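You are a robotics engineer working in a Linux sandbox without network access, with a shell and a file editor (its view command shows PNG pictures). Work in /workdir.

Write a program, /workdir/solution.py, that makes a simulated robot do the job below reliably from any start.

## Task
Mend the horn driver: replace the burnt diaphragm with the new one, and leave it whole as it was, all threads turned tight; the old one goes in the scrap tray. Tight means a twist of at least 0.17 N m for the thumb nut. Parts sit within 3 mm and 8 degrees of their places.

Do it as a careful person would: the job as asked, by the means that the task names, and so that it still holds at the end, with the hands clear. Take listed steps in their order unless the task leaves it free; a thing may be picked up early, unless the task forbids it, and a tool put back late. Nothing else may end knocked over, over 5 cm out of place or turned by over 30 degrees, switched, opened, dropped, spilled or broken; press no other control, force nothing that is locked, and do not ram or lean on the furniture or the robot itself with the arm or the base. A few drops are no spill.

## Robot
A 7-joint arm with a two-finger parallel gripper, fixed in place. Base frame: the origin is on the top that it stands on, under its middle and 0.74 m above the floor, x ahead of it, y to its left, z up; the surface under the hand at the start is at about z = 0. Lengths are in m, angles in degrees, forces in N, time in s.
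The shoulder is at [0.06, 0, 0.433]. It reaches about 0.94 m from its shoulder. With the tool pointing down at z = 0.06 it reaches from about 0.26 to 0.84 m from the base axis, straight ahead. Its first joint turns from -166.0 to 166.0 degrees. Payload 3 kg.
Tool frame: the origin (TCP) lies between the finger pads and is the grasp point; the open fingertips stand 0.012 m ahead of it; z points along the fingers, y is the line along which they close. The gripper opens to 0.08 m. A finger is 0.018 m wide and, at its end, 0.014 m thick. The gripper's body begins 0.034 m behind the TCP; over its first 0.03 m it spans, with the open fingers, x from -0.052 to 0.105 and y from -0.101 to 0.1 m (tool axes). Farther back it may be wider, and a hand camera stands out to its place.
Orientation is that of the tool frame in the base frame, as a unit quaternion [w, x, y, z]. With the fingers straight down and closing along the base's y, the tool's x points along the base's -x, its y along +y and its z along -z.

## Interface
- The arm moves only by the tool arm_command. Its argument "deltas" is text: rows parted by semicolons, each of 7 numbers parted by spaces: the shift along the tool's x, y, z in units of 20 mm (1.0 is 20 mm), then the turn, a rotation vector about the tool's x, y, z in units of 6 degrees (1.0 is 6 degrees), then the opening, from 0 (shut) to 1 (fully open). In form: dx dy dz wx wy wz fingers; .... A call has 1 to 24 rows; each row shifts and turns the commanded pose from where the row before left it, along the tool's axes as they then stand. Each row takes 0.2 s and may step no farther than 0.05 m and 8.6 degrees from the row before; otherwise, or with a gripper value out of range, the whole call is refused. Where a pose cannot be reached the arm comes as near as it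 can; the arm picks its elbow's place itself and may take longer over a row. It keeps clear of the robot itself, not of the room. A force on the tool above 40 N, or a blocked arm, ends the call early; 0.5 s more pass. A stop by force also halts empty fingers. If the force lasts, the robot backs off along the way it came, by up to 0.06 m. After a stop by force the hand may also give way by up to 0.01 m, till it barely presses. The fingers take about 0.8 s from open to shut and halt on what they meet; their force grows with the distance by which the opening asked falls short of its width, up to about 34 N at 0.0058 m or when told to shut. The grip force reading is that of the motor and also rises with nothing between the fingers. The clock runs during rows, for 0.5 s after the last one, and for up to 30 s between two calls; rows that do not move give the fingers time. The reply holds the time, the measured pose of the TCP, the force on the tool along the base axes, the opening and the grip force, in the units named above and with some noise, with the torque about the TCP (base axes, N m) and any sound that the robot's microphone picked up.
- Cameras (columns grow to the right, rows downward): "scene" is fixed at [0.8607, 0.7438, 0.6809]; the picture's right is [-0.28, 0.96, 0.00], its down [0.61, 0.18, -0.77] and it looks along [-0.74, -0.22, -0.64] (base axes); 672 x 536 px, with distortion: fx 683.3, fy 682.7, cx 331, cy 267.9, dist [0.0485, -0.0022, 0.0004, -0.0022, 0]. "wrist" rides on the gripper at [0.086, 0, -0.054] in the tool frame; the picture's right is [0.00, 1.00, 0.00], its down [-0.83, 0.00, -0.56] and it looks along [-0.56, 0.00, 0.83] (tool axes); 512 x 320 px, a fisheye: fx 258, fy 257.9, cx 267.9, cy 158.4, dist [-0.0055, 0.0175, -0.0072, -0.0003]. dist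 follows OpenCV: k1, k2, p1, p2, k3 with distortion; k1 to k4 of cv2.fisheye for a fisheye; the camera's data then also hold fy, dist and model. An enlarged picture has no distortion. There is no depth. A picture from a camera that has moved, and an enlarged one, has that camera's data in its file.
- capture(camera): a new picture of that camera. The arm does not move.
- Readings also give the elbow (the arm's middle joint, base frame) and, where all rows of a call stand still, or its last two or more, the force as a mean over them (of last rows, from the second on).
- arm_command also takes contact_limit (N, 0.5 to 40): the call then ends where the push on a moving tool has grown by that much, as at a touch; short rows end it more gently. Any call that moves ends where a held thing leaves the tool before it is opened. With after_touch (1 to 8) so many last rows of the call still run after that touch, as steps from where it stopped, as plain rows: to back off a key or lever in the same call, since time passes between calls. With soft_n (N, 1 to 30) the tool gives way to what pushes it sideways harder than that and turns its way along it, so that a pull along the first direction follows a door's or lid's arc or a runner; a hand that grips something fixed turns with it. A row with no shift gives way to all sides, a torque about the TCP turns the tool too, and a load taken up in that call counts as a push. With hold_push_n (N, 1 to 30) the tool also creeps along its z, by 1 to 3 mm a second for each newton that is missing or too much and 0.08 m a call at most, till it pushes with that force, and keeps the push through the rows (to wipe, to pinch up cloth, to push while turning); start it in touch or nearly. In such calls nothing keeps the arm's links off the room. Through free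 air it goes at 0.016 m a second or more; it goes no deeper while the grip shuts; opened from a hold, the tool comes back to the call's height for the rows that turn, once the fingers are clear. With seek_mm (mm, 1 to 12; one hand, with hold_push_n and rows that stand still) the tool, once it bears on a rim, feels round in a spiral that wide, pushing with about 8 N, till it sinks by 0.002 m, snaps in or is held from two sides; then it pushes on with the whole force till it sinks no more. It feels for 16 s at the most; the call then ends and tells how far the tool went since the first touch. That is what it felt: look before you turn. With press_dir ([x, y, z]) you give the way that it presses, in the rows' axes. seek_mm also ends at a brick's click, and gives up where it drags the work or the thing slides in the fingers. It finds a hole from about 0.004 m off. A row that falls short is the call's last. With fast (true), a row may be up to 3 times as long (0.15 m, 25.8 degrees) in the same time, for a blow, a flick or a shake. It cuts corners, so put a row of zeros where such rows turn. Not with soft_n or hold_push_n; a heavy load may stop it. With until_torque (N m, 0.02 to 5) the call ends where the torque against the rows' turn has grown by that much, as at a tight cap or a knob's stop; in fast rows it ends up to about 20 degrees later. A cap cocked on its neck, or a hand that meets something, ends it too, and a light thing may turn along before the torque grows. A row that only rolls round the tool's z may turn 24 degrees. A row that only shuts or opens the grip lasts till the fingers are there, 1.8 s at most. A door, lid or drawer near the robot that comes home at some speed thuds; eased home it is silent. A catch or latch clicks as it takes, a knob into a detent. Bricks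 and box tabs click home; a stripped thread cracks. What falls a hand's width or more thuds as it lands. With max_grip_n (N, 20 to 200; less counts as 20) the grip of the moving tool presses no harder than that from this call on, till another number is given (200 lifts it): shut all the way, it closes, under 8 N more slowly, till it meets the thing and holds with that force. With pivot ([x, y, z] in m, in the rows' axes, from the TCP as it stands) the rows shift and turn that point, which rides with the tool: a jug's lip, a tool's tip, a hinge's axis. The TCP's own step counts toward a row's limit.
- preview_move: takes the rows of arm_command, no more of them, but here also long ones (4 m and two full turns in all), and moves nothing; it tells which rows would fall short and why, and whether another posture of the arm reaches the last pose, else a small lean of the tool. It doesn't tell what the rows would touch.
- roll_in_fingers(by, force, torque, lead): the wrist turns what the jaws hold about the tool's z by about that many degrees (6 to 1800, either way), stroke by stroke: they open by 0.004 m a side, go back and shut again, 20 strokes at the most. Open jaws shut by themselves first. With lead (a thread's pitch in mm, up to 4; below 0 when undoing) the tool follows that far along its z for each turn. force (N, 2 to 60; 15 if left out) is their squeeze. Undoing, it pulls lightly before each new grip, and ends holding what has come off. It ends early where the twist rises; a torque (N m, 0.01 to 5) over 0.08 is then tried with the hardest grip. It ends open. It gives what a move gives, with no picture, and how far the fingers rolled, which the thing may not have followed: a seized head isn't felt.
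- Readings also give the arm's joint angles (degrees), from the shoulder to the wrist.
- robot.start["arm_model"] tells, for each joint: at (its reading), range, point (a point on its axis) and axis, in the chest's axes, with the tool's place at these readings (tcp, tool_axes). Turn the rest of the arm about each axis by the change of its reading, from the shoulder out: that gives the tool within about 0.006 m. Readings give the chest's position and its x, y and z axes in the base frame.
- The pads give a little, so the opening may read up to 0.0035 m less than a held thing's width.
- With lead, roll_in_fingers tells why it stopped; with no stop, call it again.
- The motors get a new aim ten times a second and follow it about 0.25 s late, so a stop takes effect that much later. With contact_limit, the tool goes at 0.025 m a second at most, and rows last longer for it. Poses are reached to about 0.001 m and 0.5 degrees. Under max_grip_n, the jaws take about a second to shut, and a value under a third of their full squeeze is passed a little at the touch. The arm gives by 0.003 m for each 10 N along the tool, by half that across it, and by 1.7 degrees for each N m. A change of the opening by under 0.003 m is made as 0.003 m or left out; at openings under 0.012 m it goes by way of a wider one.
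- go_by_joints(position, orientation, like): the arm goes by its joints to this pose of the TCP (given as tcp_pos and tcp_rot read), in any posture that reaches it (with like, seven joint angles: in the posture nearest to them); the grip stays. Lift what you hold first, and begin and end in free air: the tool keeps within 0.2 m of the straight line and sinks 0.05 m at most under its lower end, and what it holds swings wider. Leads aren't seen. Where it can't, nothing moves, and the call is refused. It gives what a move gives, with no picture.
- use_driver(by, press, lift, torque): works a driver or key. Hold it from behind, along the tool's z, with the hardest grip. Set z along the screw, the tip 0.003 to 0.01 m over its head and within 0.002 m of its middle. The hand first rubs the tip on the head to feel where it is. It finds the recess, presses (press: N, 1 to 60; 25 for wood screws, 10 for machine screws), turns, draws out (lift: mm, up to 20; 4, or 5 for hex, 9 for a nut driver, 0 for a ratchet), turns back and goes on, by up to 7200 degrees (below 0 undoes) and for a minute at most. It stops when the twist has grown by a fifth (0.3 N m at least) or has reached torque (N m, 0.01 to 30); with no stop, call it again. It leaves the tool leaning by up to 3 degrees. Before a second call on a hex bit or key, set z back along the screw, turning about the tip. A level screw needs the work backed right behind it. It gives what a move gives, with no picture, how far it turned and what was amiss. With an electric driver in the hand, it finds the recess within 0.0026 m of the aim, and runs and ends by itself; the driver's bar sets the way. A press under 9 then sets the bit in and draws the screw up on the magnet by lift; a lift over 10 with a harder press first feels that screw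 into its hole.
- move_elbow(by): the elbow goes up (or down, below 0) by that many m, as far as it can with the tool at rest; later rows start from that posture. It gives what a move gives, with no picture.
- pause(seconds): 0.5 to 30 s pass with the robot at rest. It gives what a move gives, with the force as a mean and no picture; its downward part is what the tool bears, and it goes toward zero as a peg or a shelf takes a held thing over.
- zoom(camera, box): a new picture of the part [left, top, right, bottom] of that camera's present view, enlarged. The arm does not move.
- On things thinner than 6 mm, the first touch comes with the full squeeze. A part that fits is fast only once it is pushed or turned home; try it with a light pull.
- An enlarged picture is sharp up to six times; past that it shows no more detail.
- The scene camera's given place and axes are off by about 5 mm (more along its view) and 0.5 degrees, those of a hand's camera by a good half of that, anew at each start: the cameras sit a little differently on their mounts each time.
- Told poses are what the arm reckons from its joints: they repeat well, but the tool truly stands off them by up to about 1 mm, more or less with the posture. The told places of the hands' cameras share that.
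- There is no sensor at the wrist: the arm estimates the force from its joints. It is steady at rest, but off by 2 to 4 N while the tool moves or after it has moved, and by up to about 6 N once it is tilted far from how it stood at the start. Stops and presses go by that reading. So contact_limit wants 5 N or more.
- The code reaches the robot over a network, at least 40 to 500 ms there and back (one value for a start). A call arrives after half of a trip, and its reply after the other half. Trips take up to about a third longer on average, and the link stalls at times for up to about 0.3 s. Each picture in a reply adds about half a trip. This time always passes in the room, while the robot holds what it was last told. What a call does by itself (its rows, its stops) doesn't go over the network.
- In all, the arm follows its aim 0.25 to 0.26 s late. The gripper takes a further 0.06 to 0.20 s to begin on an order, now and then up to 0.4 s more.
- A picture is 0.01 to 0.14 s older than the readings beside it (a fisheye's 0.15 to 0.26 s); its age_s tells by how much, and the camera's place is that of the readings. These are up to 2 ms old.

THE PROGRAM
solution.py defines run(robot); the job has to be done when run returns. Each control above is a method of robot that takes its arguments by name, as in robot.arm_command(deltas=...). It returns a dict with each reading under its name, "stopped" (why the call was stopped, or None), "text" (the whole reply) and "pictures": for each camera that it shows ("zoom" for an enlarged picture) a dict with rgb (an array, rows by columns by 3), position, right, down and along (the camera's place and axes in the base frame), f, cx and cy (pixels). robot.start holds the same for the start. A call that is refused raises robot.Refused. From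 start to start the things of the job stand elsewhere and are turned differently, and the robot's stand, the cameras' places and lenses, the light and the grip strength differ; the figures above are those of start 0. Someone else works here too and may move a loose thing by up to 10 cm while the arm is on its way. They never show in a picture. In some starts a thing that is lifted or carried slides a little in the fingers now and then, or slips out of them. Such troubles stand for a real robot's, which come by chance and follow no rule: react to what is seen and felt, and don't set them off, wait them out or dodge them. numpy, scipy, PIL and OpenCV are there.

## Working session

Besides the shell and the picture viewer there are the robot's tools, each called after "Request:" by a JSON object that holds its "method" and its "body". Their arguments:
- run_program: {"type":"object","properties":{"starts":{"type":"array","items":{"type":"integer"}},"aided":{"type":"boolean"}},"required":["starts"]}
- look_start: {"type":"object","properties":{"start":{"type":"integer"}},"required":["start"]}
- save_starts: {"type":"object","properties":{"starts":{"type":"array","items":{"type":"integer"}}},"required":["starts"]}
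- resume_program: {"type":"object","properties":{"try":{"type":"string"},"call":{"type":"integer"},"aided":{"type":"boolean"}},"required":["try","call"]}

Start 0 reads:
time_s: 0.0
tcp_pos: [0.0212, 0.4982, 0.2605]
tcp_rot: [0.0, 0.0, 1.0, 0.001]
force: [0.0, 0.0, 0.0]
wrist_torque: [0.0, -0.01, 0.0]
opening: 0.08
grip_force: 0.1
joint angles: [111.8, 8.1, -17.0, 137.4, 4.2, 34.9, 91.5]
elbow: [0.037, 0.123, 0.7351]
chest position: [-0.0001, 0.0, 0.4329]
chest axes: [[1.0, -0.0002, 0.0], [0.0002, 1.0, 0.0], [0.0, 0.0, 1.0]]
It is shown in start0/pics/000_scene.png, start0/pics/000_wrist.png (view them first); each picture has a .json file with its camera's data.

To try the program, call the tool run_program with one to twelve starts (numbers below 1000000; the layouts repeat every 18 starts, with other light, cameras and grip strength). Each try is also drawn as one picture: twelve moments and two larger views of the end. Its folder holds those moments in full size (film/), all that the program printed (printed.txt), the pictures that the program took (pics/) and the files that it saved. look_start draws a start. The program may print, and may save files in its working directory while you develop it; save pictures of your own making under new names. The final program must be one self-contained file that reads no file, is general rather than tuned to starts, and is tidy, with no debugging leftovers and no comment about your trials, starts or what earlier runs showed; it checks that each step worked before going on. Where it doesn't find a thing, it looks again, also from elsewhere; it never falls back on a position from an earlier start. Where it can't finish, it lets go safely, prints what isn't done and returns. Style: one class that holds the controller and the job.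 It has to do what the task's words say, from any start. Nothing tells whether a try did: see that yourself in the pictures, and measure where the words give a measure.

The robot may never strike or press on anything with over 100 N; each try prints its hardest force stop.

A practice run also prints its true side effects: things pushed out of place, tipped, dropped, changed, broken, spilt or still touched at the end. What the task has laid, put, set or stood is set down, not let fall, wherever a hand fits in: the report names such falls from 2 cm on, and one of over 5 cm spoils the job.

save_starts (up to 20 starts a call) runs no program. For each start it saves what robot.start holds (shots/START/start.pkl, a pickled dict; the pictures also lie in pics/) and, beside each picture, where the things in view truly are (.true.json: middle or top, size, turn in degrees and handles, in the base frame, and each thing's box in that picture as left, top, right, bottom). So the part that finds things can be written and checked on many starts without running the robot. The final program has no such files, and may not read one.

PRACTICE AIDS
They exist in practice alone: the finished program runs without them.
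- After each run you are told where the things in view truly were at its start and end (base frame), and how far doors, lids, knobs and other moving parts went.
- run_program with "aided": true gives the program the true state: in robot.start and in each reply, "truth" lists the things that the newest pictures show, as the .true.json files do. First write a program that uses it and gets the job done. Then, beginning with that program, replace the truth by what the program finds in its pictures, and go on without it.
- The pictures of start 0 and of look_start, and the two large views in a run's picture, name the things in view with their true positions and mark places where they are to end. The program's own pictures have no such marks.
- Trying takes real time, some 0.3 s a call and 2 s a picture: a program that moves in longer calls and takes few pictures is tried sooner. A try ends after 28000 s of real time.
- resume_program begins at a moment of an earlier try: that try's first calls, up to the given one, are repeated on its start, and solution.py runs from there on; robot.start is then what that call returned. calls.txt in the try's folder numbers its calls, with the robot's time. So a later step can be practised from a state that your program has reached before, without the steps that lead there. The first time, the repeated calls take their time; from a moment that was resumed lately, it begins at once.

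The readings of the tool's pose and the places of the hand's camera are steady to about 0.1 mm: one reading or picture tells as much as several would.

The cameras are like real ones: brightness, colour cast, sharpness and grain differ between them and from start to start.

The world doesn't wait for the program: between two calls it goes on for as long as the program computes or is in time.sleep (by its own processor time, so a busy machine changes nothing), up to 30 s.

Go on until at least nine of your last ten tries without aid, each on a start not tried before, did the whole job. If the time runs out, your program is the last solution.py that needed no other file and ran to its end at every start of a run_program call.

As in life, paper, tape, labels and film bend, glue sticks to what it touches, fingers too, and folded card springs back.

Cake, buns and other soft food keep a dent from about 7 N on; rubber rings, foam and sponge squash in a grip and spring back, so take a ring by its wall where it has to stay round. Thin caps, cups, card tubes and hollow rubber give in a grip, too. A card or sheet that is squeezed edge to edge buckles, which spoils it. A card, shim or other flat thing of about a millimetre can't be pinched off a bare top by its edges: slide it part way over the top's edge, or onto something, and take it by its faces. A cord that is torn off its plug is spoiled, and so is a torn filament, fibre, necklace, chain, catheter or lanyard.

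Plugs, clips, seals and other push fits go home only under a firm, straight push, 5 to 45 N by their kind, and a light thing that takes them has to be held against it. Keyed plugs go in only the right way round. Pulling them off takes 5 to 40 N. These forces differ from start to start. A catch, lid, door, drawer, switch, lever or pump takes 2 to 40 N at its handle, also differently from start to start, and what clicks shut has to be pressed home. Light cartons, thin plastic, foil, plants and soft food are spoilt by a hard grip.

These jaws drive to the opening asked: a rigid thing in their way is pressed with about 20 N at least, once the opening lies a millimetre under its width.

```bash
cd /workdir && ls -laR . | head -50 && cat start0/pics/*.json
```

```text
.:
total 16
drwxr-xr-x  4 agent agent 4096 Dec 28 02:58 .
drwxr-xr-x 22 root  root  4096 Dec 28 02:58 ..
drwxr-xr-x  2 agent agent 4096 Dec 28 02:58 pics
drwxr-xr-x  3 agent agent 4096 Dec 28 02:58 start0

./pics:
total 8
drwxr-xr-x 2 agent agent 4096 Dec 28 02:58 .
drwxr-xr-x 4 agent agent 4096 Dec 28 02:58 ..

./start0:
total 12
drwxr-xr-x 3 agent agent 4096 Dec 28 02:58 .
drwxr-xr-x 4 agent agent 4096 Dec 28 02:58 ..
drwxr-xr-x 2 agent agent 4096 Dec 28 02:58 pics

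./start0/pics:
total 756
drwxr-xr-x 2 agent agent   4096 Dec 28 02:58 .
drwxr-xr-x 3 agent agent   4096 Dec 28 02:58 ..
-rw-r--r-- 1 agent agent    275 Jan  1  1970 000_scene.json
-rw-r--r-- 1 agent agent 517977 Jan  1  1970 000_scene.png
-rw-r--r-- 1 agent agent    274 Jan  1  1970 000_wrist.json
-rw-r--r-- 1 agent agent 235365 Jan  1  1970 000_wrist.png
{"position": [0.8607, 0.7438, 0.6809], "right": [-0.2814, 0.9596, 0.0], "down": [0.6146, 0.1802, -0.768], "along": [-0.737, -0.2161, -0.6405], "f": 683.3, "cx": 331.0, "cy": 267.9, "fy": 682.7, "dist": [0.0485, -0.0022, 0.0004, -0.0022, 0], "model": "radial", "age_s": 0.093}{"position": [-0.0649, 0.4981, 0.3158], "right": [-0.0017, 1.0, 0.0002], "down": [0.8279, 0.0013, 0.5609], "along": [0.5609, 0.0012, -0.8279], "f": 258.0, "cx": 267.9, "cy": 158.4, "fy": 257.9, "dist": [-0.0055, 0.0175, -0.0072, -0.0003], "model": "fisheye", "age_s": 0.203}
```

View /workdir/start0/pics/000_scene.png

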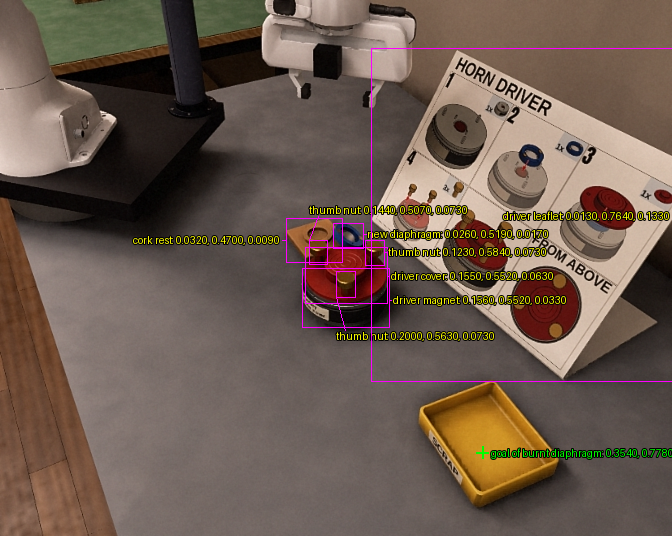

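View /workdir/start0/pics/000_wrist.png

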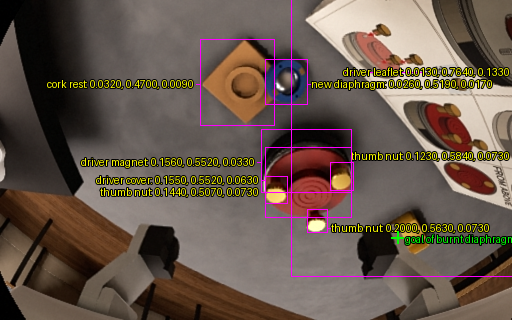

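Request:
{"method": "save_starts", "body": {"starts": [0,1,2,3,4,5,6,7,8,9,10,11,12,13,14,15,16,17]}}

```text
shots/0: start.pkl, pics/000_scene.true.json, pics/000_wrist.true.json
shots/1: start.pkl, pics/000_scene.true.json, pics/000_wrist.true.json
shots/2: start.pkl, pics/000_scene.true.json, pics/000_wrist.true.json
shots/3: start.pkl, pics/000_scene.true.json, pics/000_wrist.true.json
shots/4: start.pkl, pics/000_scene.true.json, pics/000_wrist.true.json
shots/5: start.pkl, pics/000_scene.true.json, pics/000_wrist.true.json
shots/6: start.pkl, pics/000_scene.true.json, pics/000_wrist.true.json
shots/7: start.pkl, pics/000_scene.true.json, pics/000_wrist.true.json
shots/8: start.pkl, pics/000_scene.true.json, pics/000_wrist.true.json
shots/9: start.pkl, pics/000_scene.true.json, pics/000_wrist.true.json
shots/10: start.pkl, pics/000_scene.true.json, pics/000_wrist.true.json
shots/11: start.pkl, pics/000_scene.true.json, pics/000_wrist.true.json
shots/12: start.pkl, pics/000_scene.true.json, pics/000_wrist.true.json
shots/13: start.pkl, pics/000_scene.true.json, pics/000_wrist.true.json
shots/14: start.pkl, pics/000_scene.true.json, pics/000_wrist.true.json
shots/15: start.pkl, pics/000_scene.true.json, pics/000_wrist.true.json
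shots/16: start.pkl, pics/000_scene.true.json, pics/000_wrist.true.json
shots/17: start.pkl, pics/000_scene.true.json, pics/000_wrist.true.json
```

```bash
cd /workdir && ls -R shots | head -40; nproc; free -g; python3 -c "import cv2, scipy, numpy; print(cv2.__version__, scipy.__version__, numpy.__version__)"; pip list 2>/dev/null
```

```text
shots:
0
1
10
11
12
13
14
15
16
17
2
3
4
5
6
7
8
9

shots/0:
pics
start.pkl

shots/0/pics:
000_scene.json
000_scene.png
000_scene.true.json
000_wrist.json
000_wrist.png
000_wrist.true.json

shots/1:
pics
start.pkl

shots/1/pics:
000_scene.json
000_scene.png
000_scene.true.json
2
               total        used        free      shared  buff/cache   available
Mem:               3           0           3           0           0           3
Swap:              0           0           0
4.12.0 1.16.1 2.3.5
```

```bash
cd /workdir && cat shots/0/pics/000_scene.true.json; echo; cat shots/0/pics/000_wrist.true.json; python3 -c "
import pickle
d=pickle.load(open('shots/0/start.pkl','rb'))
for k,v in d.items():
    if k=='pictures':
        for c,p in v.items(): print(c,{a:(b if a!='rgb' else b.shape) for a,b in p.items()})
    else: print(k,':',v)
"
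```

```text
{"time_s": 0.0, "things": [{"name": "new diaphragm", "centre": [0.026, 0.519, 0.017], "size": [0.052, 0.051, 0.014], "yaw": -152.0, "tilt": 31, "foot_top_z": [-0.005, 0.038], "box": [333, 223, 363, 248]}, {"name": "driver cover", "centre": [0.155, 0.552, 0.063], "size": [0.116, 0.115, 0.022], "yaw": 45.0, "tilt": 0, "foot_top_z": [0.052, 0.074], "box": [305, 247, 387, 303]}, {"name": "thumb nut", "centre": [0.123, 0.584, 0.073], "size": [0.025, 0.025, 0.031], "yaw": 45.0, "tilt": 0, "foot_top_z": [0.057, 0.088], "box": [365, 240, 384, 265]}, {"name": "thumb nut", "centre": [0.144, 0.507, 0.073], "size": [0.025, 0.025, 0.031], "yaw": 45.0, "tilt": 0, "foot_top_z": [0.057, 0.088], "box": [309, 240, 327, 264]}, {"name": "thumb nut", "centre": [0.2, 0.563, 0.073], "size": [0.025, 0.025, 0.031], "yaw": 45.0, "tilt": 0, "foot_top_z": [0.057, 0.088], "box": [336, 271, 355, 297]}, {"name": "scrap", "top": [0.354, 0.778, 0.004], "size": [0.122, 0.102], "yaw": 41.0}, {"name": "cork rest", "centre": [0.032, 0.47, 0.009], "size": [0.08, 0.08, 0.018], "yaw": 44.0, "tilt": 0, "foot_top_z": [0.0, 0.018], "box": [286, 218, 342, 262]}, {"name": "driver magnet", "centre": [0.156, 0.552, 0.033], "size": [0.126, 0.126, 0.065], "yaw": 45.0, "tilt": 0, "foot_top_z": [0.0, 0.065], "box": [302, 268, 389, 327]}, {"name": "driver leaflet", "centre": [0.013, 0.764, 0.133], "size": [0.42, 0.193, 0.265], "yaw": 50.0, "tilt": 0, "foot_top_z": [0.0, 0.265], "box": [371, 48, 675, 381]}]}
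{"time_s": 0.0, "things": [{"name": "new diaphragm", "centre": [0.026, 0.519, 0.017], "size": [0.052, 0.051, 0.014], "yaw": -152.0, "tilt": 31, "foot_top_z": [-0.005, 0.038], "box": [265, 59, 307, 104]}, {"name": "driver cover", "centre": [0.155, 0.552, 0.063], "size": [0.116, 0.115, 0.022], "yaw": 45.0, "tilt": 0, "foot_top_z": [0.052, 0.074], "box": [265, 147, 351, 217]}, {"name": "thumb nut", "centre": [0.123, 0.584, 0.073], "size": [0.025, 0.025, 0.031], "yaw": 45.0, "tilt": 0, "foot_top_z": [0.057, 0.088], "box": [330, 162, 353, 190]}, {"name": "thumb nut", "centre": [0.144, 0.507, 0.073], "size": [0.025, 0.025, 0.031], "yaw": 45.0, "tilt": 0, "foot_top_z": [0.057, 0.088], "box": [265, 176, 287, 203]}, {"name": "thumb nut", "centre": [0.2, 0.563, 0.073], "size": [0.025, 0.025, 0.031], "yaw": 45.0, "tilt": 0, "foot_top_z": [0.057, 0.088], "box": [307, 209, 327, 232]}, {"name": "scrap", "top": [0.354, 0.778, 0.004], "size": [0.122, 0.102], "yaw": 41.0}, {"name": "cork rest", "centre": [0.032, 0.47, 0.009], "size": [0.08, 0.08, 0.018], "yaw": 44.0, "tilt": 0, "foot_top_z": [0.0, 0.018], "box": [200, 39, 274, 125]}, {"name": "driver magnet", "centre": [0.156, 0.552, 0.033], "size": [0.126, 0.126, 0.065], "yaw": 45.0, "tilt": 0, "foot_top_z": [0.0, 0.065], "box": [261, 129, 351, 192]}, {"name": "driver leaflet", "centre": [0.013, 0.764, 0.133], "size": [0.42, 0.193, 0.265], "yaw": 50.0, "tilt": 0, "foot_top_z": [0.0, 0.265], "box": [291, -135, 557, 276]}]}stopped : None
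text : time_s: 0.0
tcp_pos: [0.0212, 0.4982, 0.2605]
tcp_rot: [0.0, 0.0, 1.0, 0.001]
force: [0.0, 0.0, 0.0]
wrist_torque: [0.0, -0.01, 0.0]
opening: 0.08
grip_force: 0.1
joint angles: [111.8, 8.1, -17.0, 137.4, 4.2, 34.9, 91.5]
elbow: [0.037, 0.123, 0.7351]
chest position: [-0.0001, 0.0, 0.4329]
chest axes: [[1.0, -0.0002, 0.0], [0.0002, 1.0, 0.0], [0.0, 0.0, 1.0]]
time_s : 0.0
tcp_pos : [0.0212, 0.4982, 0.2605]
tcp_rot : [0.0, 0.0, 1.0, 0.001]
force : [0.0, 0.0, 0.0]
wrist_torque : [0.0, -0.01, 0.0]
opening : 0.08
grip_force : 0.1
joint angles : [111.8, 8.1, -17.0, 137.4, 4.2, 34.9, 91.5]
elbow : [0.037, 0.123, 0.7351]
chest position : [-0.0001, 0.0, 0.4329]
chest axes : [[1.0, -0.0002, 0.0], [0.0002, 1.0, 0.0], [0.0, 0.0, 1.0]]
scene {'position': array([0.8607, 0.7438, 0.6809]), 'right': array([-0.2814,  0.9596,  0.    ]), 'down': array([ 0.6146,  0.1802, -0.768 ]), 'along': array([-0.737 , -0.2161, -0.6405]), 'f': 683.3, 'cx': 331.0, 'cy': 267.9, 'fy': 682.7, 'dist': array([ 0.0485, -0.0022,  0.0004, -0.0022,  0.    ]), 'model': 'radial', 'age_s': 0.093, 'rgb': (536, 672, 3)}
wrist {'position': array([-0.0649,  0.4981,  0.3158]), 'right': array([-1.7e-03,  1.0e+00,  2.0e-04]), 'down': array([0.8279, 0.0013, 0.5609]), 'along': array([ 0.5609,  0.0012, -0.8279]), 'f': 258.0, 'cx': 267.9, 'cy': 158.4, 'fy': 257.9, 'dist': array([-0.0055,  0.0175, -0.0072, -0.0003]), 'model': 'fisheye', 'age_s': 0.203, 'rgb': (320, 512, 3)}
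arm_model : {'at': [111.78, 8.07, -17.05, 137.37, 4.16, 34.93, 91.51], 'range': [[-164.0, 164.0], [-99.0, 99.0], [-164.0, 164.0], [6.0, 174.0], [-164.0, 164.0], [-33.0, 179.0], [-209.0, 119.0]], 'point': [[0.06, 0.0, 0.0], [0.06, 0.0, 0.0], [0.0435, 0.0412, 0.3129], [0.037, 0.1227, 0.3018], [0.0235, 0.41, 0.0344], [0.0235, 0.41, 0.0344], [0.0211, 0.4981, -0.0725]], 'axis': [[0.0, 0.0, 1.0], [-0.9286, -0.3711, 0.0], [-0.0521, 0.1303, 0.9901], [-0.9955, -0.0852, -0.0411], [-0.0152, 0.5732, -0.8193], [-0.9997, -0.0259, 0.0005], [-0.0005, 0.001, -1.0]], 'slides': [False, False, False, False, False, False, False], 'tcp': [0.0211, 0.4982, -0.1725], 'tool_axes': [[-1.0, 0.0005, 0.0005], [0.0006, 1.0, 0.001], [-0.0005, 0.001, -1.0]]}
```

```bash
cd /workdir && mkdir -p v && python3 -c "
from PIL import Image
for nm,(w,h),cols in (('scene',(672,536),3),('wrist',(512,320),3)):
  for part in range(2):
    im=Image.new('RGB',(w*3,h*3))
    for i in range(9):
        im.paste(Image.open(f'shots/{i+9*part}/pics/000_{nm}.png'),((i%3)*w,(i//3)*h))
    im.save(f'v/{nm}{part}.png')
"
```

```text
(no output)
```

View /workdir/v/scene0.png

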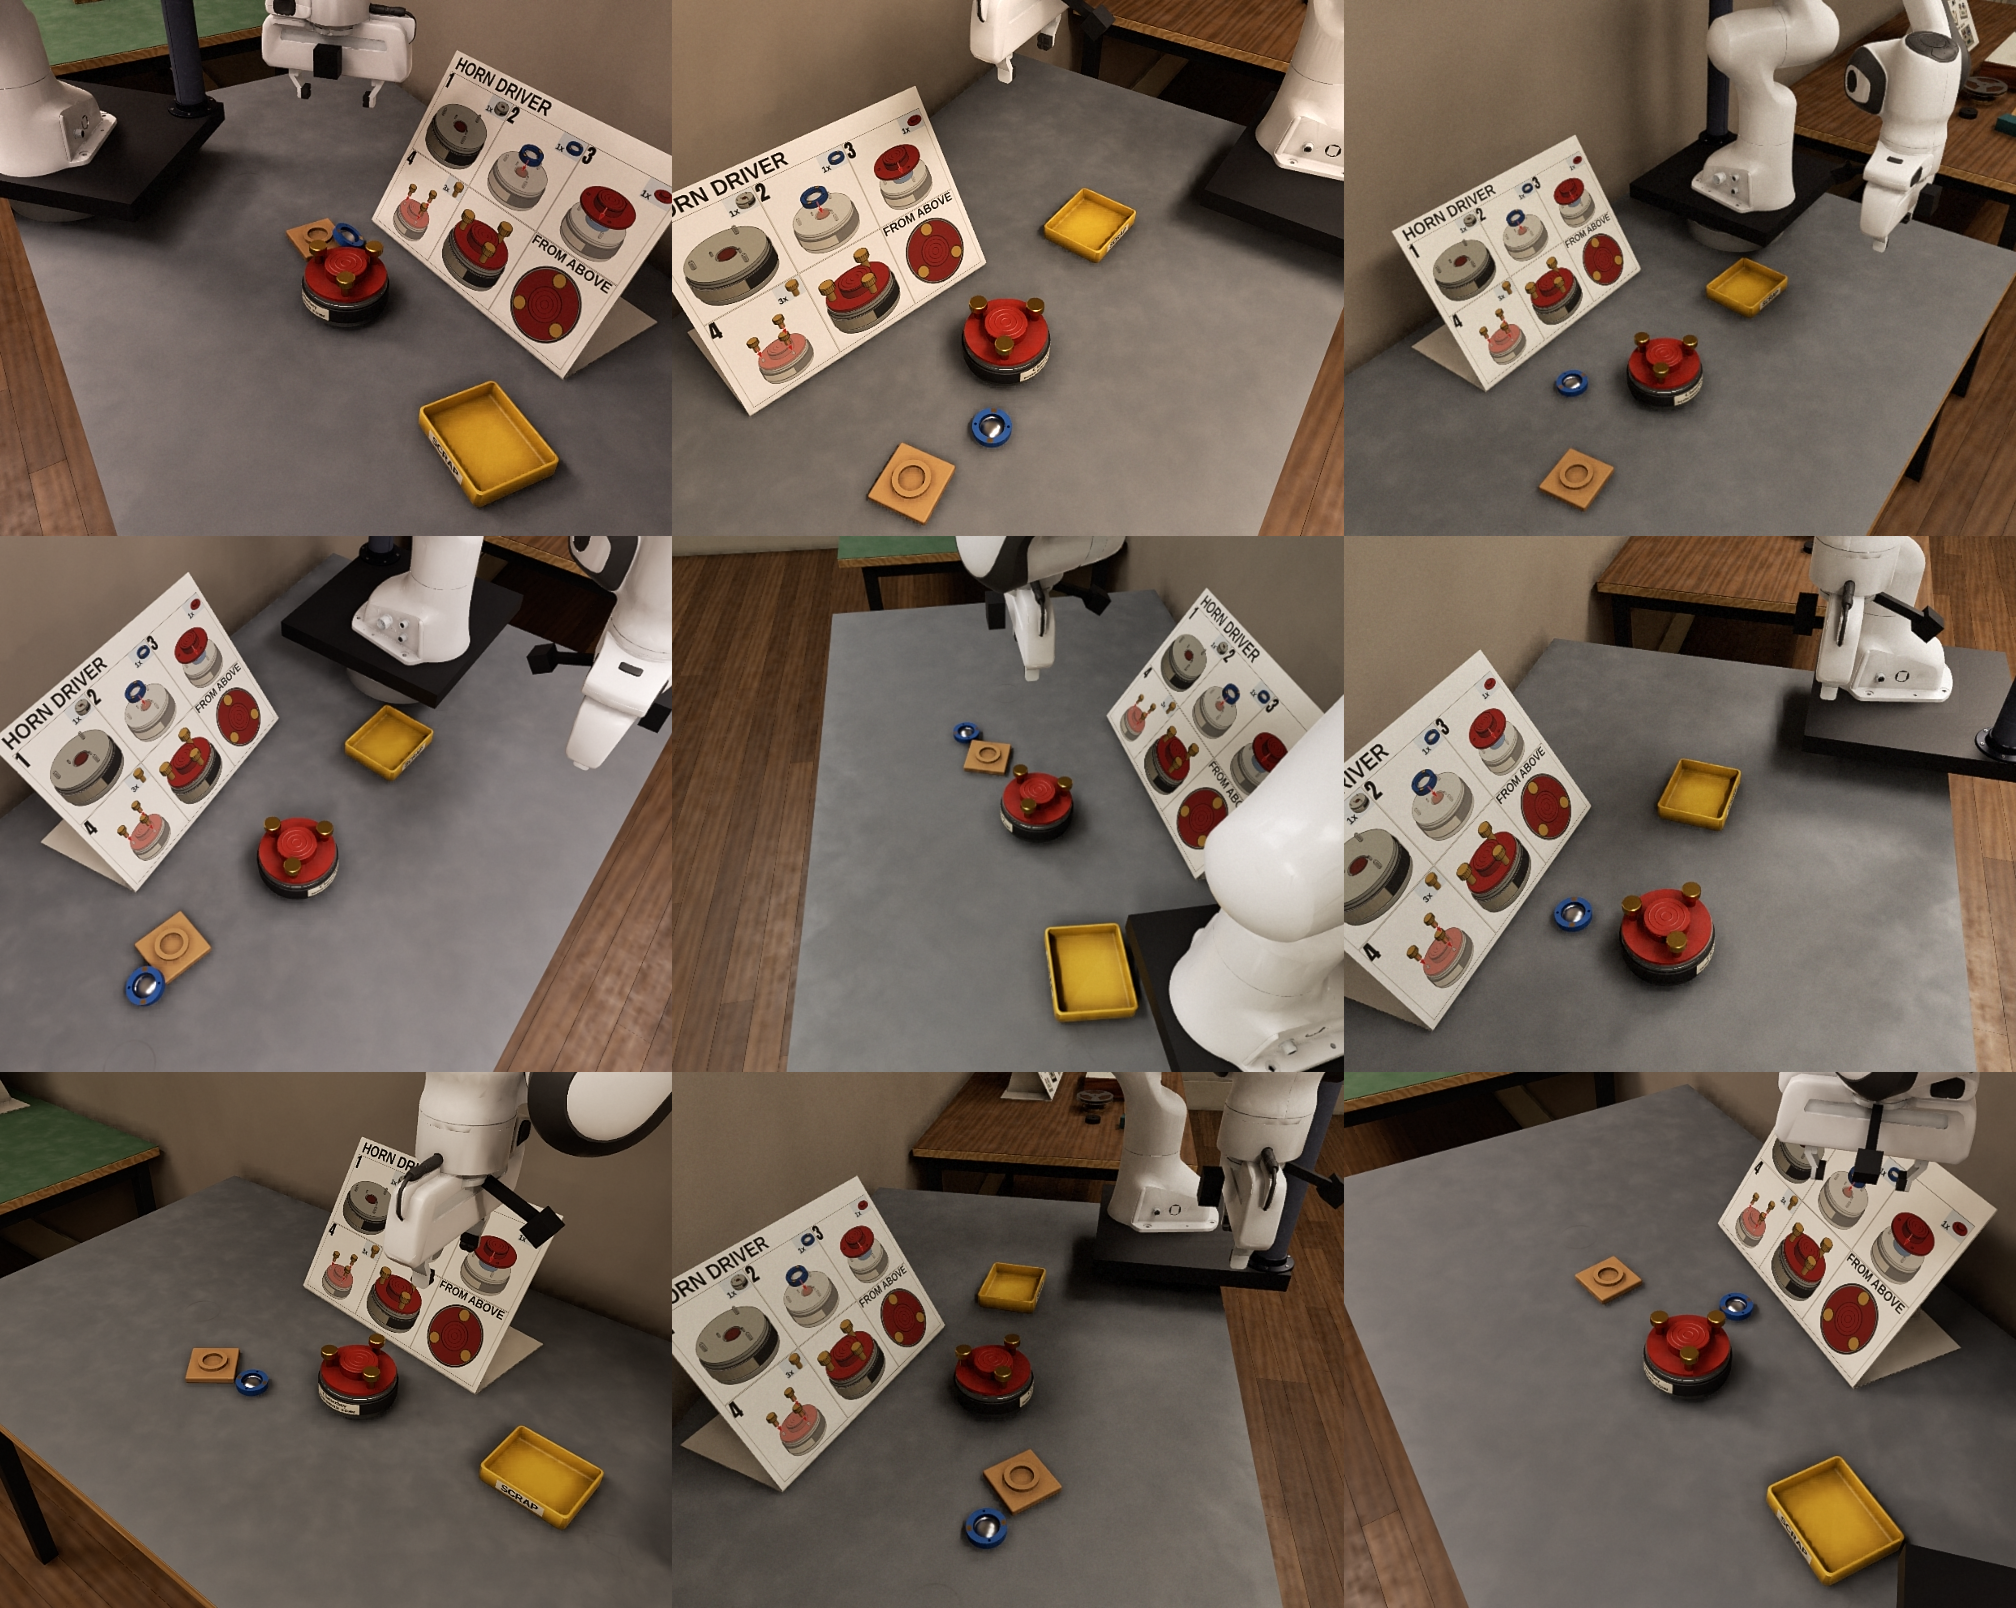

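View /workdir/v/scene1.png

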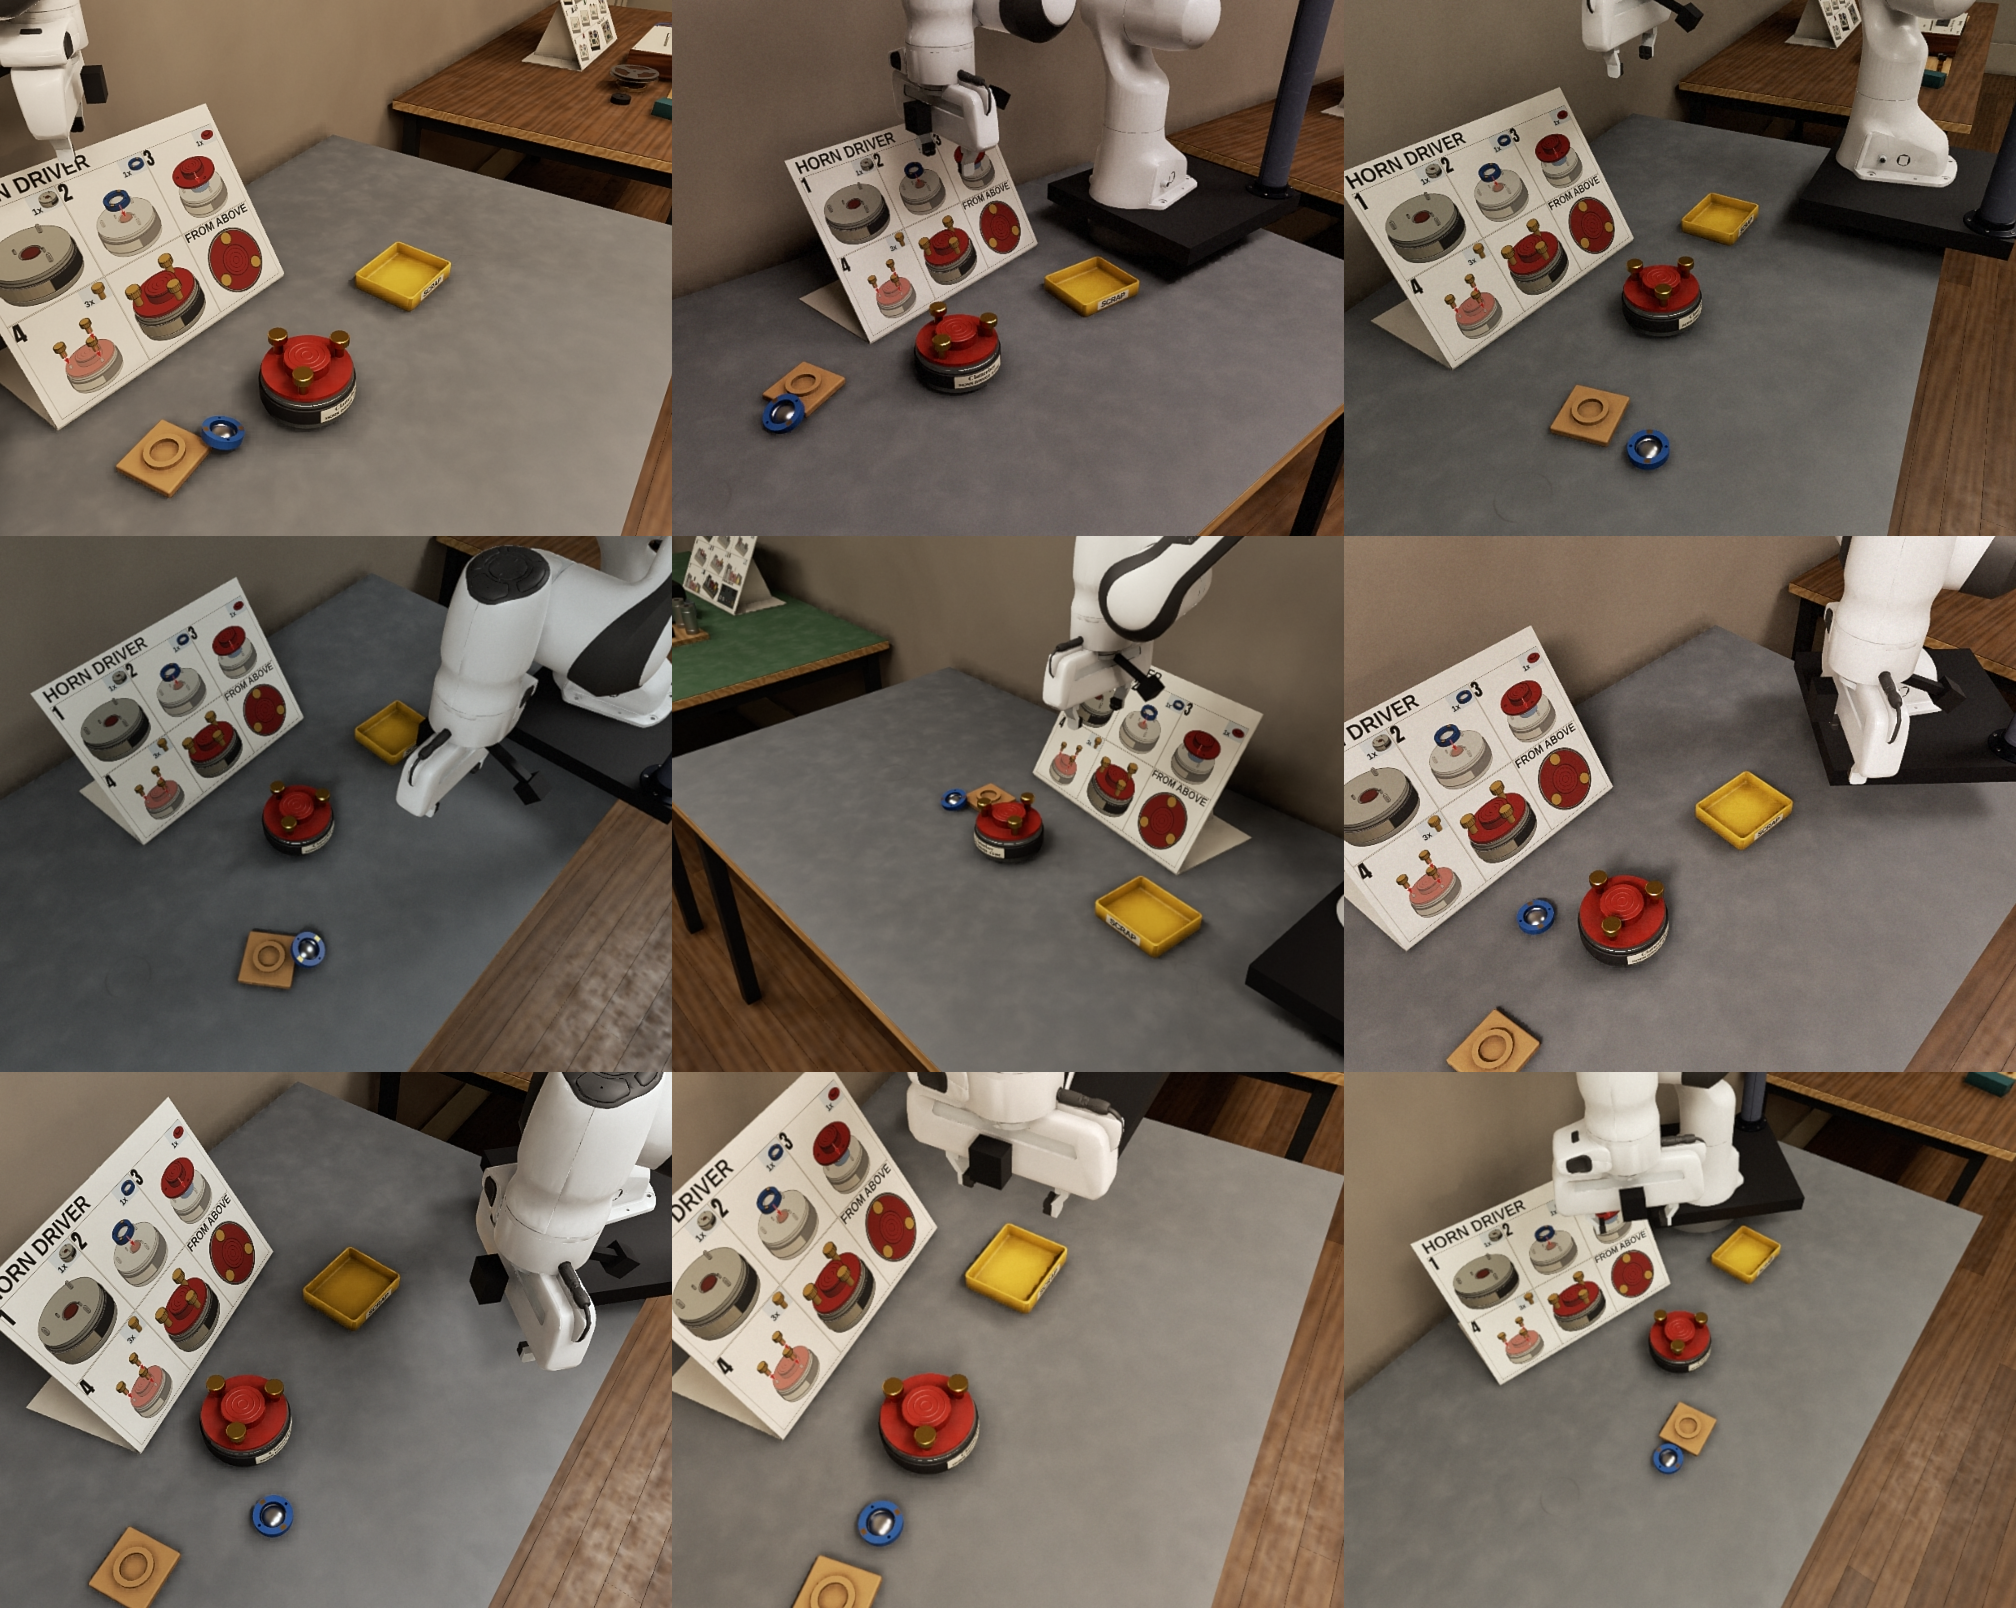

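View /workdir/v/wrist0.png

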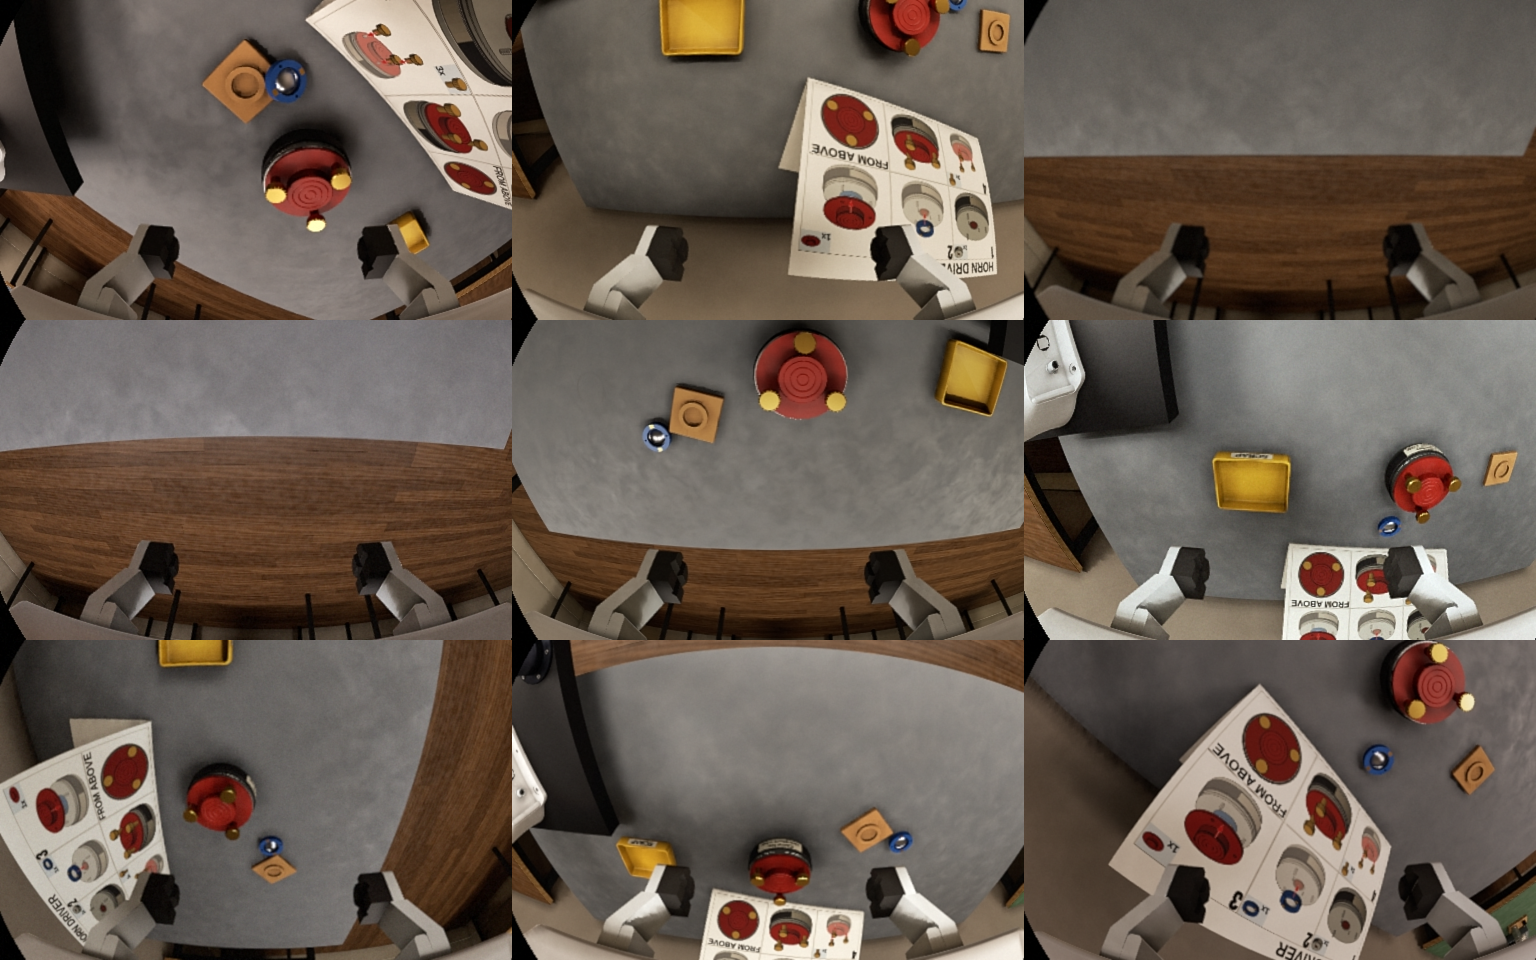

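View /workdir/v/wrist1.png

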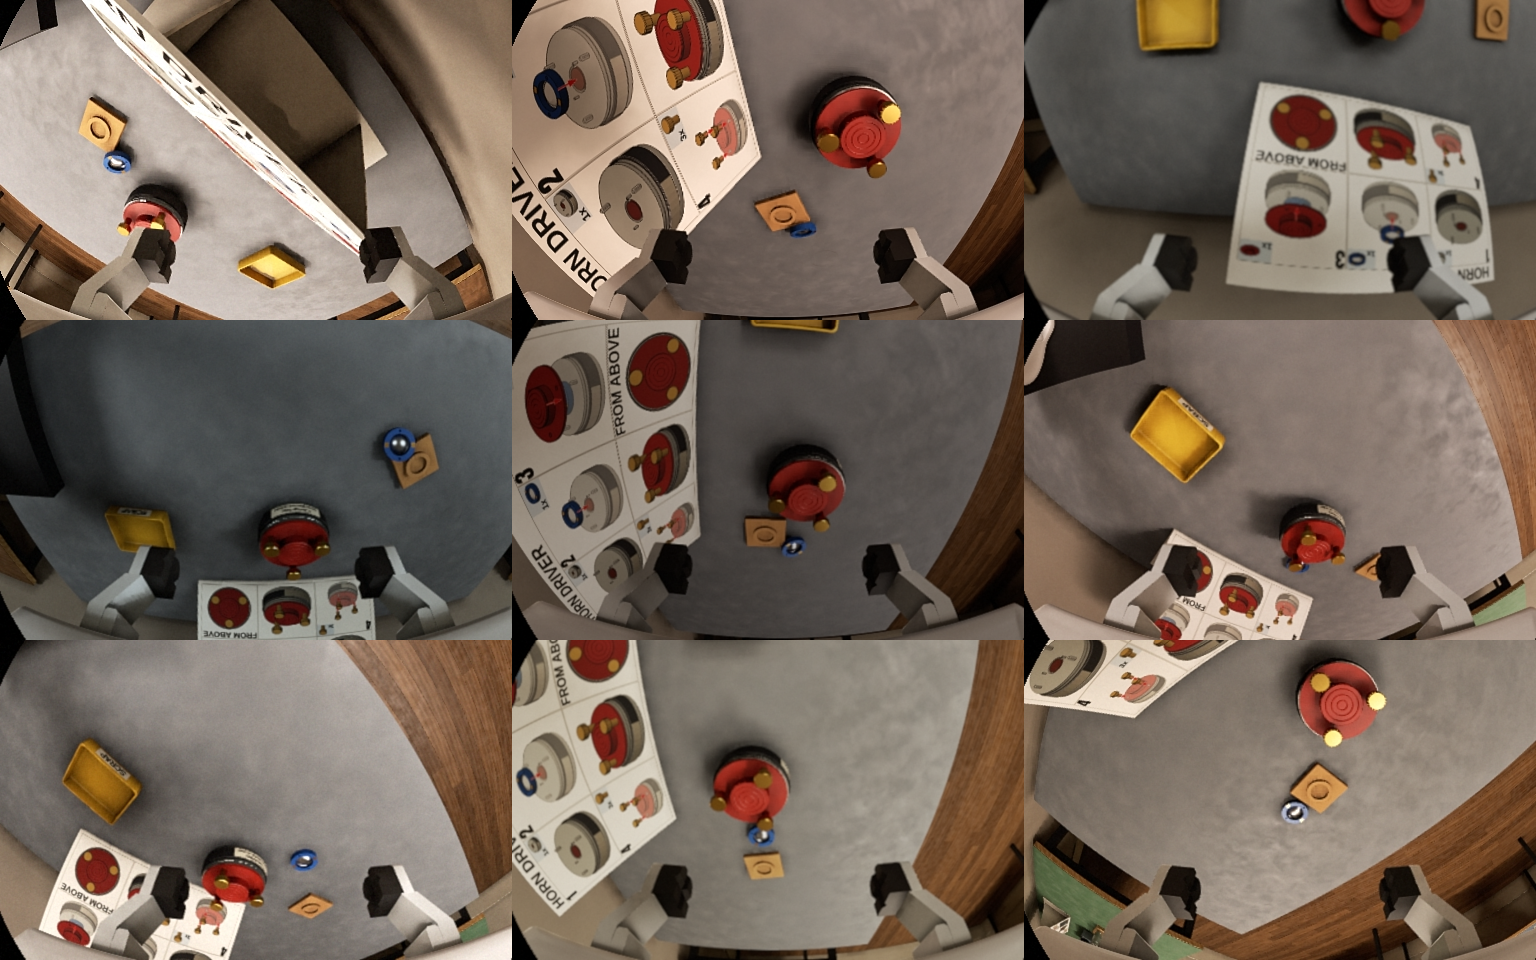

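```bash
cd /workdir && cat > tab.py <<'E'
import json,pickle,numpy as np,sys
for s in (map(int,sys.argv[1:]) if len(sys.argv)>1 else range(18)):
    d=pickle.load(open(f'shots/{s}/start.pkl','rb'))
    T={}
    for c in('wrist','scene'):
        t=json.load(open(f'shots/{s}/pics/000_{c}.true.json'))['things']
        for x in t: T.setdefault(x['name'],{})[tuple(x.get('centre',x.get('top')))]=x
    print('---',s,d['tcp_pos'],d['tcp_rot'],d['joint angles'],'chest',d['chest position'])
    m=list(T['driver magnet'].values())[0]
    a=np.radians(m['yaw']);R=np.array([[np.cos(a),np.sin(a)],[-np.sin(a),np.cos(a)]])
    for n in T:
        for p,x in T[n].items():
            print('  %-15s'%n,p,'rel',np.round(R@(np.array(p[:2])-m['centre'][:2]),3),'r=%.2f'%np.hypot(*p[:2]),x['size'],'yaw',x['yaw'],'tilt',x.get('tilt'),x.get('foot_top_z'))
E
python3 tab.py 0 1 2 3; python3 tab.py | grep -E "^---|new dia|magnet|scrap|leaflet|cork" | cut -c1-150
```

```text
--- 0 [0.0212, 0.4982, 0.2605] [0.0, 0.0, 1.0, 0.001] [111.8, 8.1, -17.0, 137.4, 4.2, 34.9, 91.5] chest [-0.0001, 0.0, 0.4329]
  new diaphragm   (0.026, 0.519, 0.017) rel [-0.115  0.069] r=0.52 [0.052, 0.051, 0.014] yaw -152.0 tilt 31 [-0.005, 0.038]
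  driver cover    (0.155, 0.552, 0.063) rel [-0.001  0.001] r=0.57 [0.116, 0.115, 0.022] yaw 45.0 tilt 0 [0.052, 0.074]
  thumb nut       (0.123, 0.584, 0.073) rel [-0.001  0.046] r=0.60 [0.025, 0.025, 0.031] yaw 45.0 tilt 0 [0.057, 0.088]
  thumb nut       (0.144, 0.507, 0.073) rel [-0.04  -0.023] r=0.53 [0.025, 0.025, 0.031] yaw 45.0 tilt 0 [0.057, 0.088]
  thumb nut       (0.2, 0.563, 0.073) rel [ 0.039 -0.023] r=0.60 [0.025, 0.025, 0.031] yaw 45.0 tilt 0 [0.057, 0.088]
  scrap           (0.354, 0.778, 0.004) rel [0.3  0.02] r=0.85 [0.122, 0.102] yaw 41.0 tilt None None
  cork rest       (0.032, 0.47, 0.009) rel [-0.146  0.03 ] r=0.47 [0.08, 0.08, 0.018] yaw 44.0 tilt 0 [0.0, 0.018]
  driver magnet   (0.156, 0.552, 0.033) rel [0. 0.] r=0.57 [0.126, 0.126, 0.065] yaw 45.0 tilt 0 [0.0, 0.065]
  driver leaflet  (0.013, 0.764, 0.133) rel [0.049 0.251] r=0.76 [0.42, 0.193, 0.265] yaw 50.0 tilt 0 [0.0, 0.265]
--- 1 [0.3661, 0.4175, 0.3649] [0.0, 0.0, 1.0, 0.0] [53.6, -0.5, 0.2, 129.6, 0.0, 51.0, 53.8] chest [-0.0, -0.0001, 0.4327]
  new diaphragm   (0.228, 0.715, 0.007) rel [-0.115 -0.052] r=0.75 [0.052, 0.051, 0.014] yaw -153.0 tilt 0 [0.0, 0.014]
  driver cover    (0.28, 0.6, 0.063) rel [0. 0.] r=0.66 [0.116, 0.115, 0.022] yaw -90.0 tilt 0 [0.052, 0.074]
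  thumb nut       (0.326, 0.6, 0.073) rel [0.    0.046] r=0.68 [0.025, 0.025, 0.031] yaw -90.0 tilt 0 [0.057, 0.088]
  thumb nut       (0.257, 0.64, 0.073) rel [-0.04  -0.023] r=0.69 [0.025, 0.025, 0.031] yaw -90.0 tilt 0 [0.057, 0.088]
  thumb nut       (0.257, 0.56, 0.073) rel [ 0.04  -0.023] r=0.62 [0.025, 0.025, 0.031] yaw -90.0 tilt 0 [0.057, 0.088]
  scrap           (0.3, 0.3, 0.004) rel [0.3  0.02] r=0.42 [0.122, 0.102] yaw -94.0 tilt None None
  scrap tray      (0.3, 0.3, 0.014) rel [0.3  0.02] r=0.42 [0.13, 0.11, 0.028] yaw -94.0 tilt 0 [0.0, 0.028]
  driver magnet   (0.28, 0.6, 0.033) rel [0. 0.] r=0.66 [0.126, 0.126, 0.065] yaw -90.0 tilt 0 [0.0, 0.065]
  driver leaflet  (0.551, 0.644, 0.133) rel [-0.044  0.271] r=0.85 [0.42, 0.193, 0.265] yaw -105.0 tilt 0 [0.0, 0.265]
--- 2 [0.4223, -0.2505, 0.2803] [0.0, 0.0, 1.0, 0.0] [-34.6, -3.4, -0.1, 148.1, 0.0, 35.3, -34.6] chest [-0.0002, -0.0, 0.433]
  new diaphragm   (0.044, -0.591, 0.007) rel [-0.091  0.126] r=0.59 [0.052, 0.051, 0.014] yaw 165.0 tilt 0 [0.0, 0.014]
  driver cover    (0.17, -0.5, 0.063) rel [0. 0.] r=0.53 [0.116, 0.115, 0.022] yaw 90.0 tilt 0 [0.052, 0.074]
  thumb nut       (0.124, -0.5, 0.073) rel [-0.     0.046] r=0.52 [0.025, 0.025, 0.031] yaw 90.0 tilt 0 [0.057, 0.088]
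  thumb nut       (0.193, -0.54, 0.073) rel [-0.04  -0.023] r=0.57 [0.025, 0.025, 0.031] yaw 90.0 tilt 0 [0.057, 0.088]
  thumb nut       (0.193, -0.46, 0.073) rel [ 0.04  -0.023] r=0.50 [0.025, 0.025, 0.031] yaw 90.0 tilt 0 [0.057, 0.088]
  scrap           (0.15, -0.2, 0.004) rel [0.3  0.02] r=0.25 [0.122, 0.102] yaw 86.0 tilt None None
  scrap tray      (0.15, -0.2, 0.014) rel [0.3  0.02] r=0.25 [0.13, 0.11, 0.028] yaw 86.0 tilt 0 [0.0, 0.028]
  driver magnet   (0.17, -0.5, 0.033) rel [0. 0.] r=0.53 [0.126, 0.126, 0.065] yaw 90.0 tilt 0 [0.0, 0.065]
--- 3 [0.4214, -0.2876, 0.3186] [0.0, 0.0, 1.0, 0.001] [-38.1, -4.9, -0.4, 142.8, 0.0, 42.2, -38.5] chest [0.0, -0.0001, 0.433]
--- 0 [0.0212, 0.4982, 0.2605] [0.0, 0.0, 1.0, 0.001] [111.8, 8.1, -17.0, 137.4, 4.2, 34.9, 91.5] chest [-0.0001, 0.0, 0.4329]
  new diaphragm   (0.026, 0.519, 0.017) rel [-0.115  0.069] r=0.52 [0.052, 0.051, 0.014] yaw -152.0 tilt 31 [-0.005, 0.038]
  scrap           (0.354, 0.778, 0.004) rel [0.3  0.02] r=0.85 [0.122, 0.102] yaw 41.0 tilt None None
  cork rest       (0.032, 0.47, 0.009) rel [-0.146  0.03 ] r=0.47 [0.08, 0.08, 0.018] yaw 44.0 tilt 0 [0.0, 0.018]
  driver magnet   (0.156, 0.552, 0.033) rel [0. 0.] r=0.57 [0.126, 0.126, 0.065] yaw 45.0 tilt 0 [0.0, 0.065]
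  driver leaflet  (0.013, 0.764, 0.133) rel [0.049 0.251] r=0.76 [0.42, 0.193, 0.265] yaw 50.0 tilt 0 [0.0, 0.265]
--- 1 [0.3661, 0.4175, 0.3649] [0.0, 0.0, 1.0, 0.0] [53.6, -0.5, 0.2, 129.6, 0.0, 51.0, 53.8] chest [-0.0, -0.0001, 0.4327]
  new diaphragm   (0.228, 0.715, 0.007) rel [-0.115 -0.052] r=0.75 [0.052, 0.051, 0.014] yaw -153.0 tilt 0 [0.0, 0.014]
  scrap           (0.3, 0.3, 0.004) rel [0.3  0.02] r=0.42 [0.122, 0.102] yaw -94.0 tilt None None
  scrap tray      (0.3, 0.3, 0.014) rel [0.3  0.02] r=0.42 [0.13, 0.11, 0.028] yaw -94.0 tilt 0 [0.0, 0.028]
  driver magnet   (0.28, 0.6, 0.033) rel [0. 0.] r=0.66 [0.126, 0.126, 0.065] yaw -90.0 tilt 0 [0.0, 0.065]
  driver leaflet  (0.551, 0.644, 0.133) rel [-0.044  0.271] r=0.85 [0.42, 0.193, 0.265] yaw -105.0 tilt 0 [0.0, 0.265]
--- 2 [0.4223, -0.2505, 0.2803] [0.0, 0.0, 1.0, 0.0] [-34.6, -3.4, -0.1, 148.1, 0.0, 35.3, -34.6] chest [-0.0002, -0.0, 0.433]
  new diaphragm   (0.044, -0.591, 0.007) rel [-0.091  0.126] r=0.59 [0.052, 0.051, 0.014] yaw 165.0 tilt 0 [0.0, 0.014]
  scrap           (0.15, -0.2, 0.004) rel [0.3  0.02] r=0.25 [0.122, 0.102] yaw 86.0 tilt None None
  scrap tray      (0.15, -0.2, 0.014) rel [0.3  0.02] r=0.25 [0.13, 0.11, 0.028] yaw 86.0 tilt 0 [0.0, 0.028]
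  driver magnet   (0.17, -0.5, 0.033) rel [0. 0.] r=0.53 [0.126, 0.126, 0.065] yaw 90.0 tilt 0 [0.0, 0.065]
--- 3 [0.4214, -0.2876, 0.3186] [0.0, 0.0, 1.0, 0.001] [-38.1, -4.9, -0.4, 142.8, 0.0, 42.2, -38.5] chest [0.0, -0.0001, 0.433]Traceback (most recent call last):
  File "/workdir/tab.py", line 9, in <module>
    m=list(T['driver magnet'].values())[0]
           ~^^^^^^^^^^^^^^^^^
KeyError: 'driver magnet'
Traceback (most recent call last):
  File "/workdir/tab.py", line 9, in <module>
    m=list(T['driver magnet'].values())[0]
           ~^^^^^^^^^^^^^^^^^
KeyError: 'driver magnet'
```

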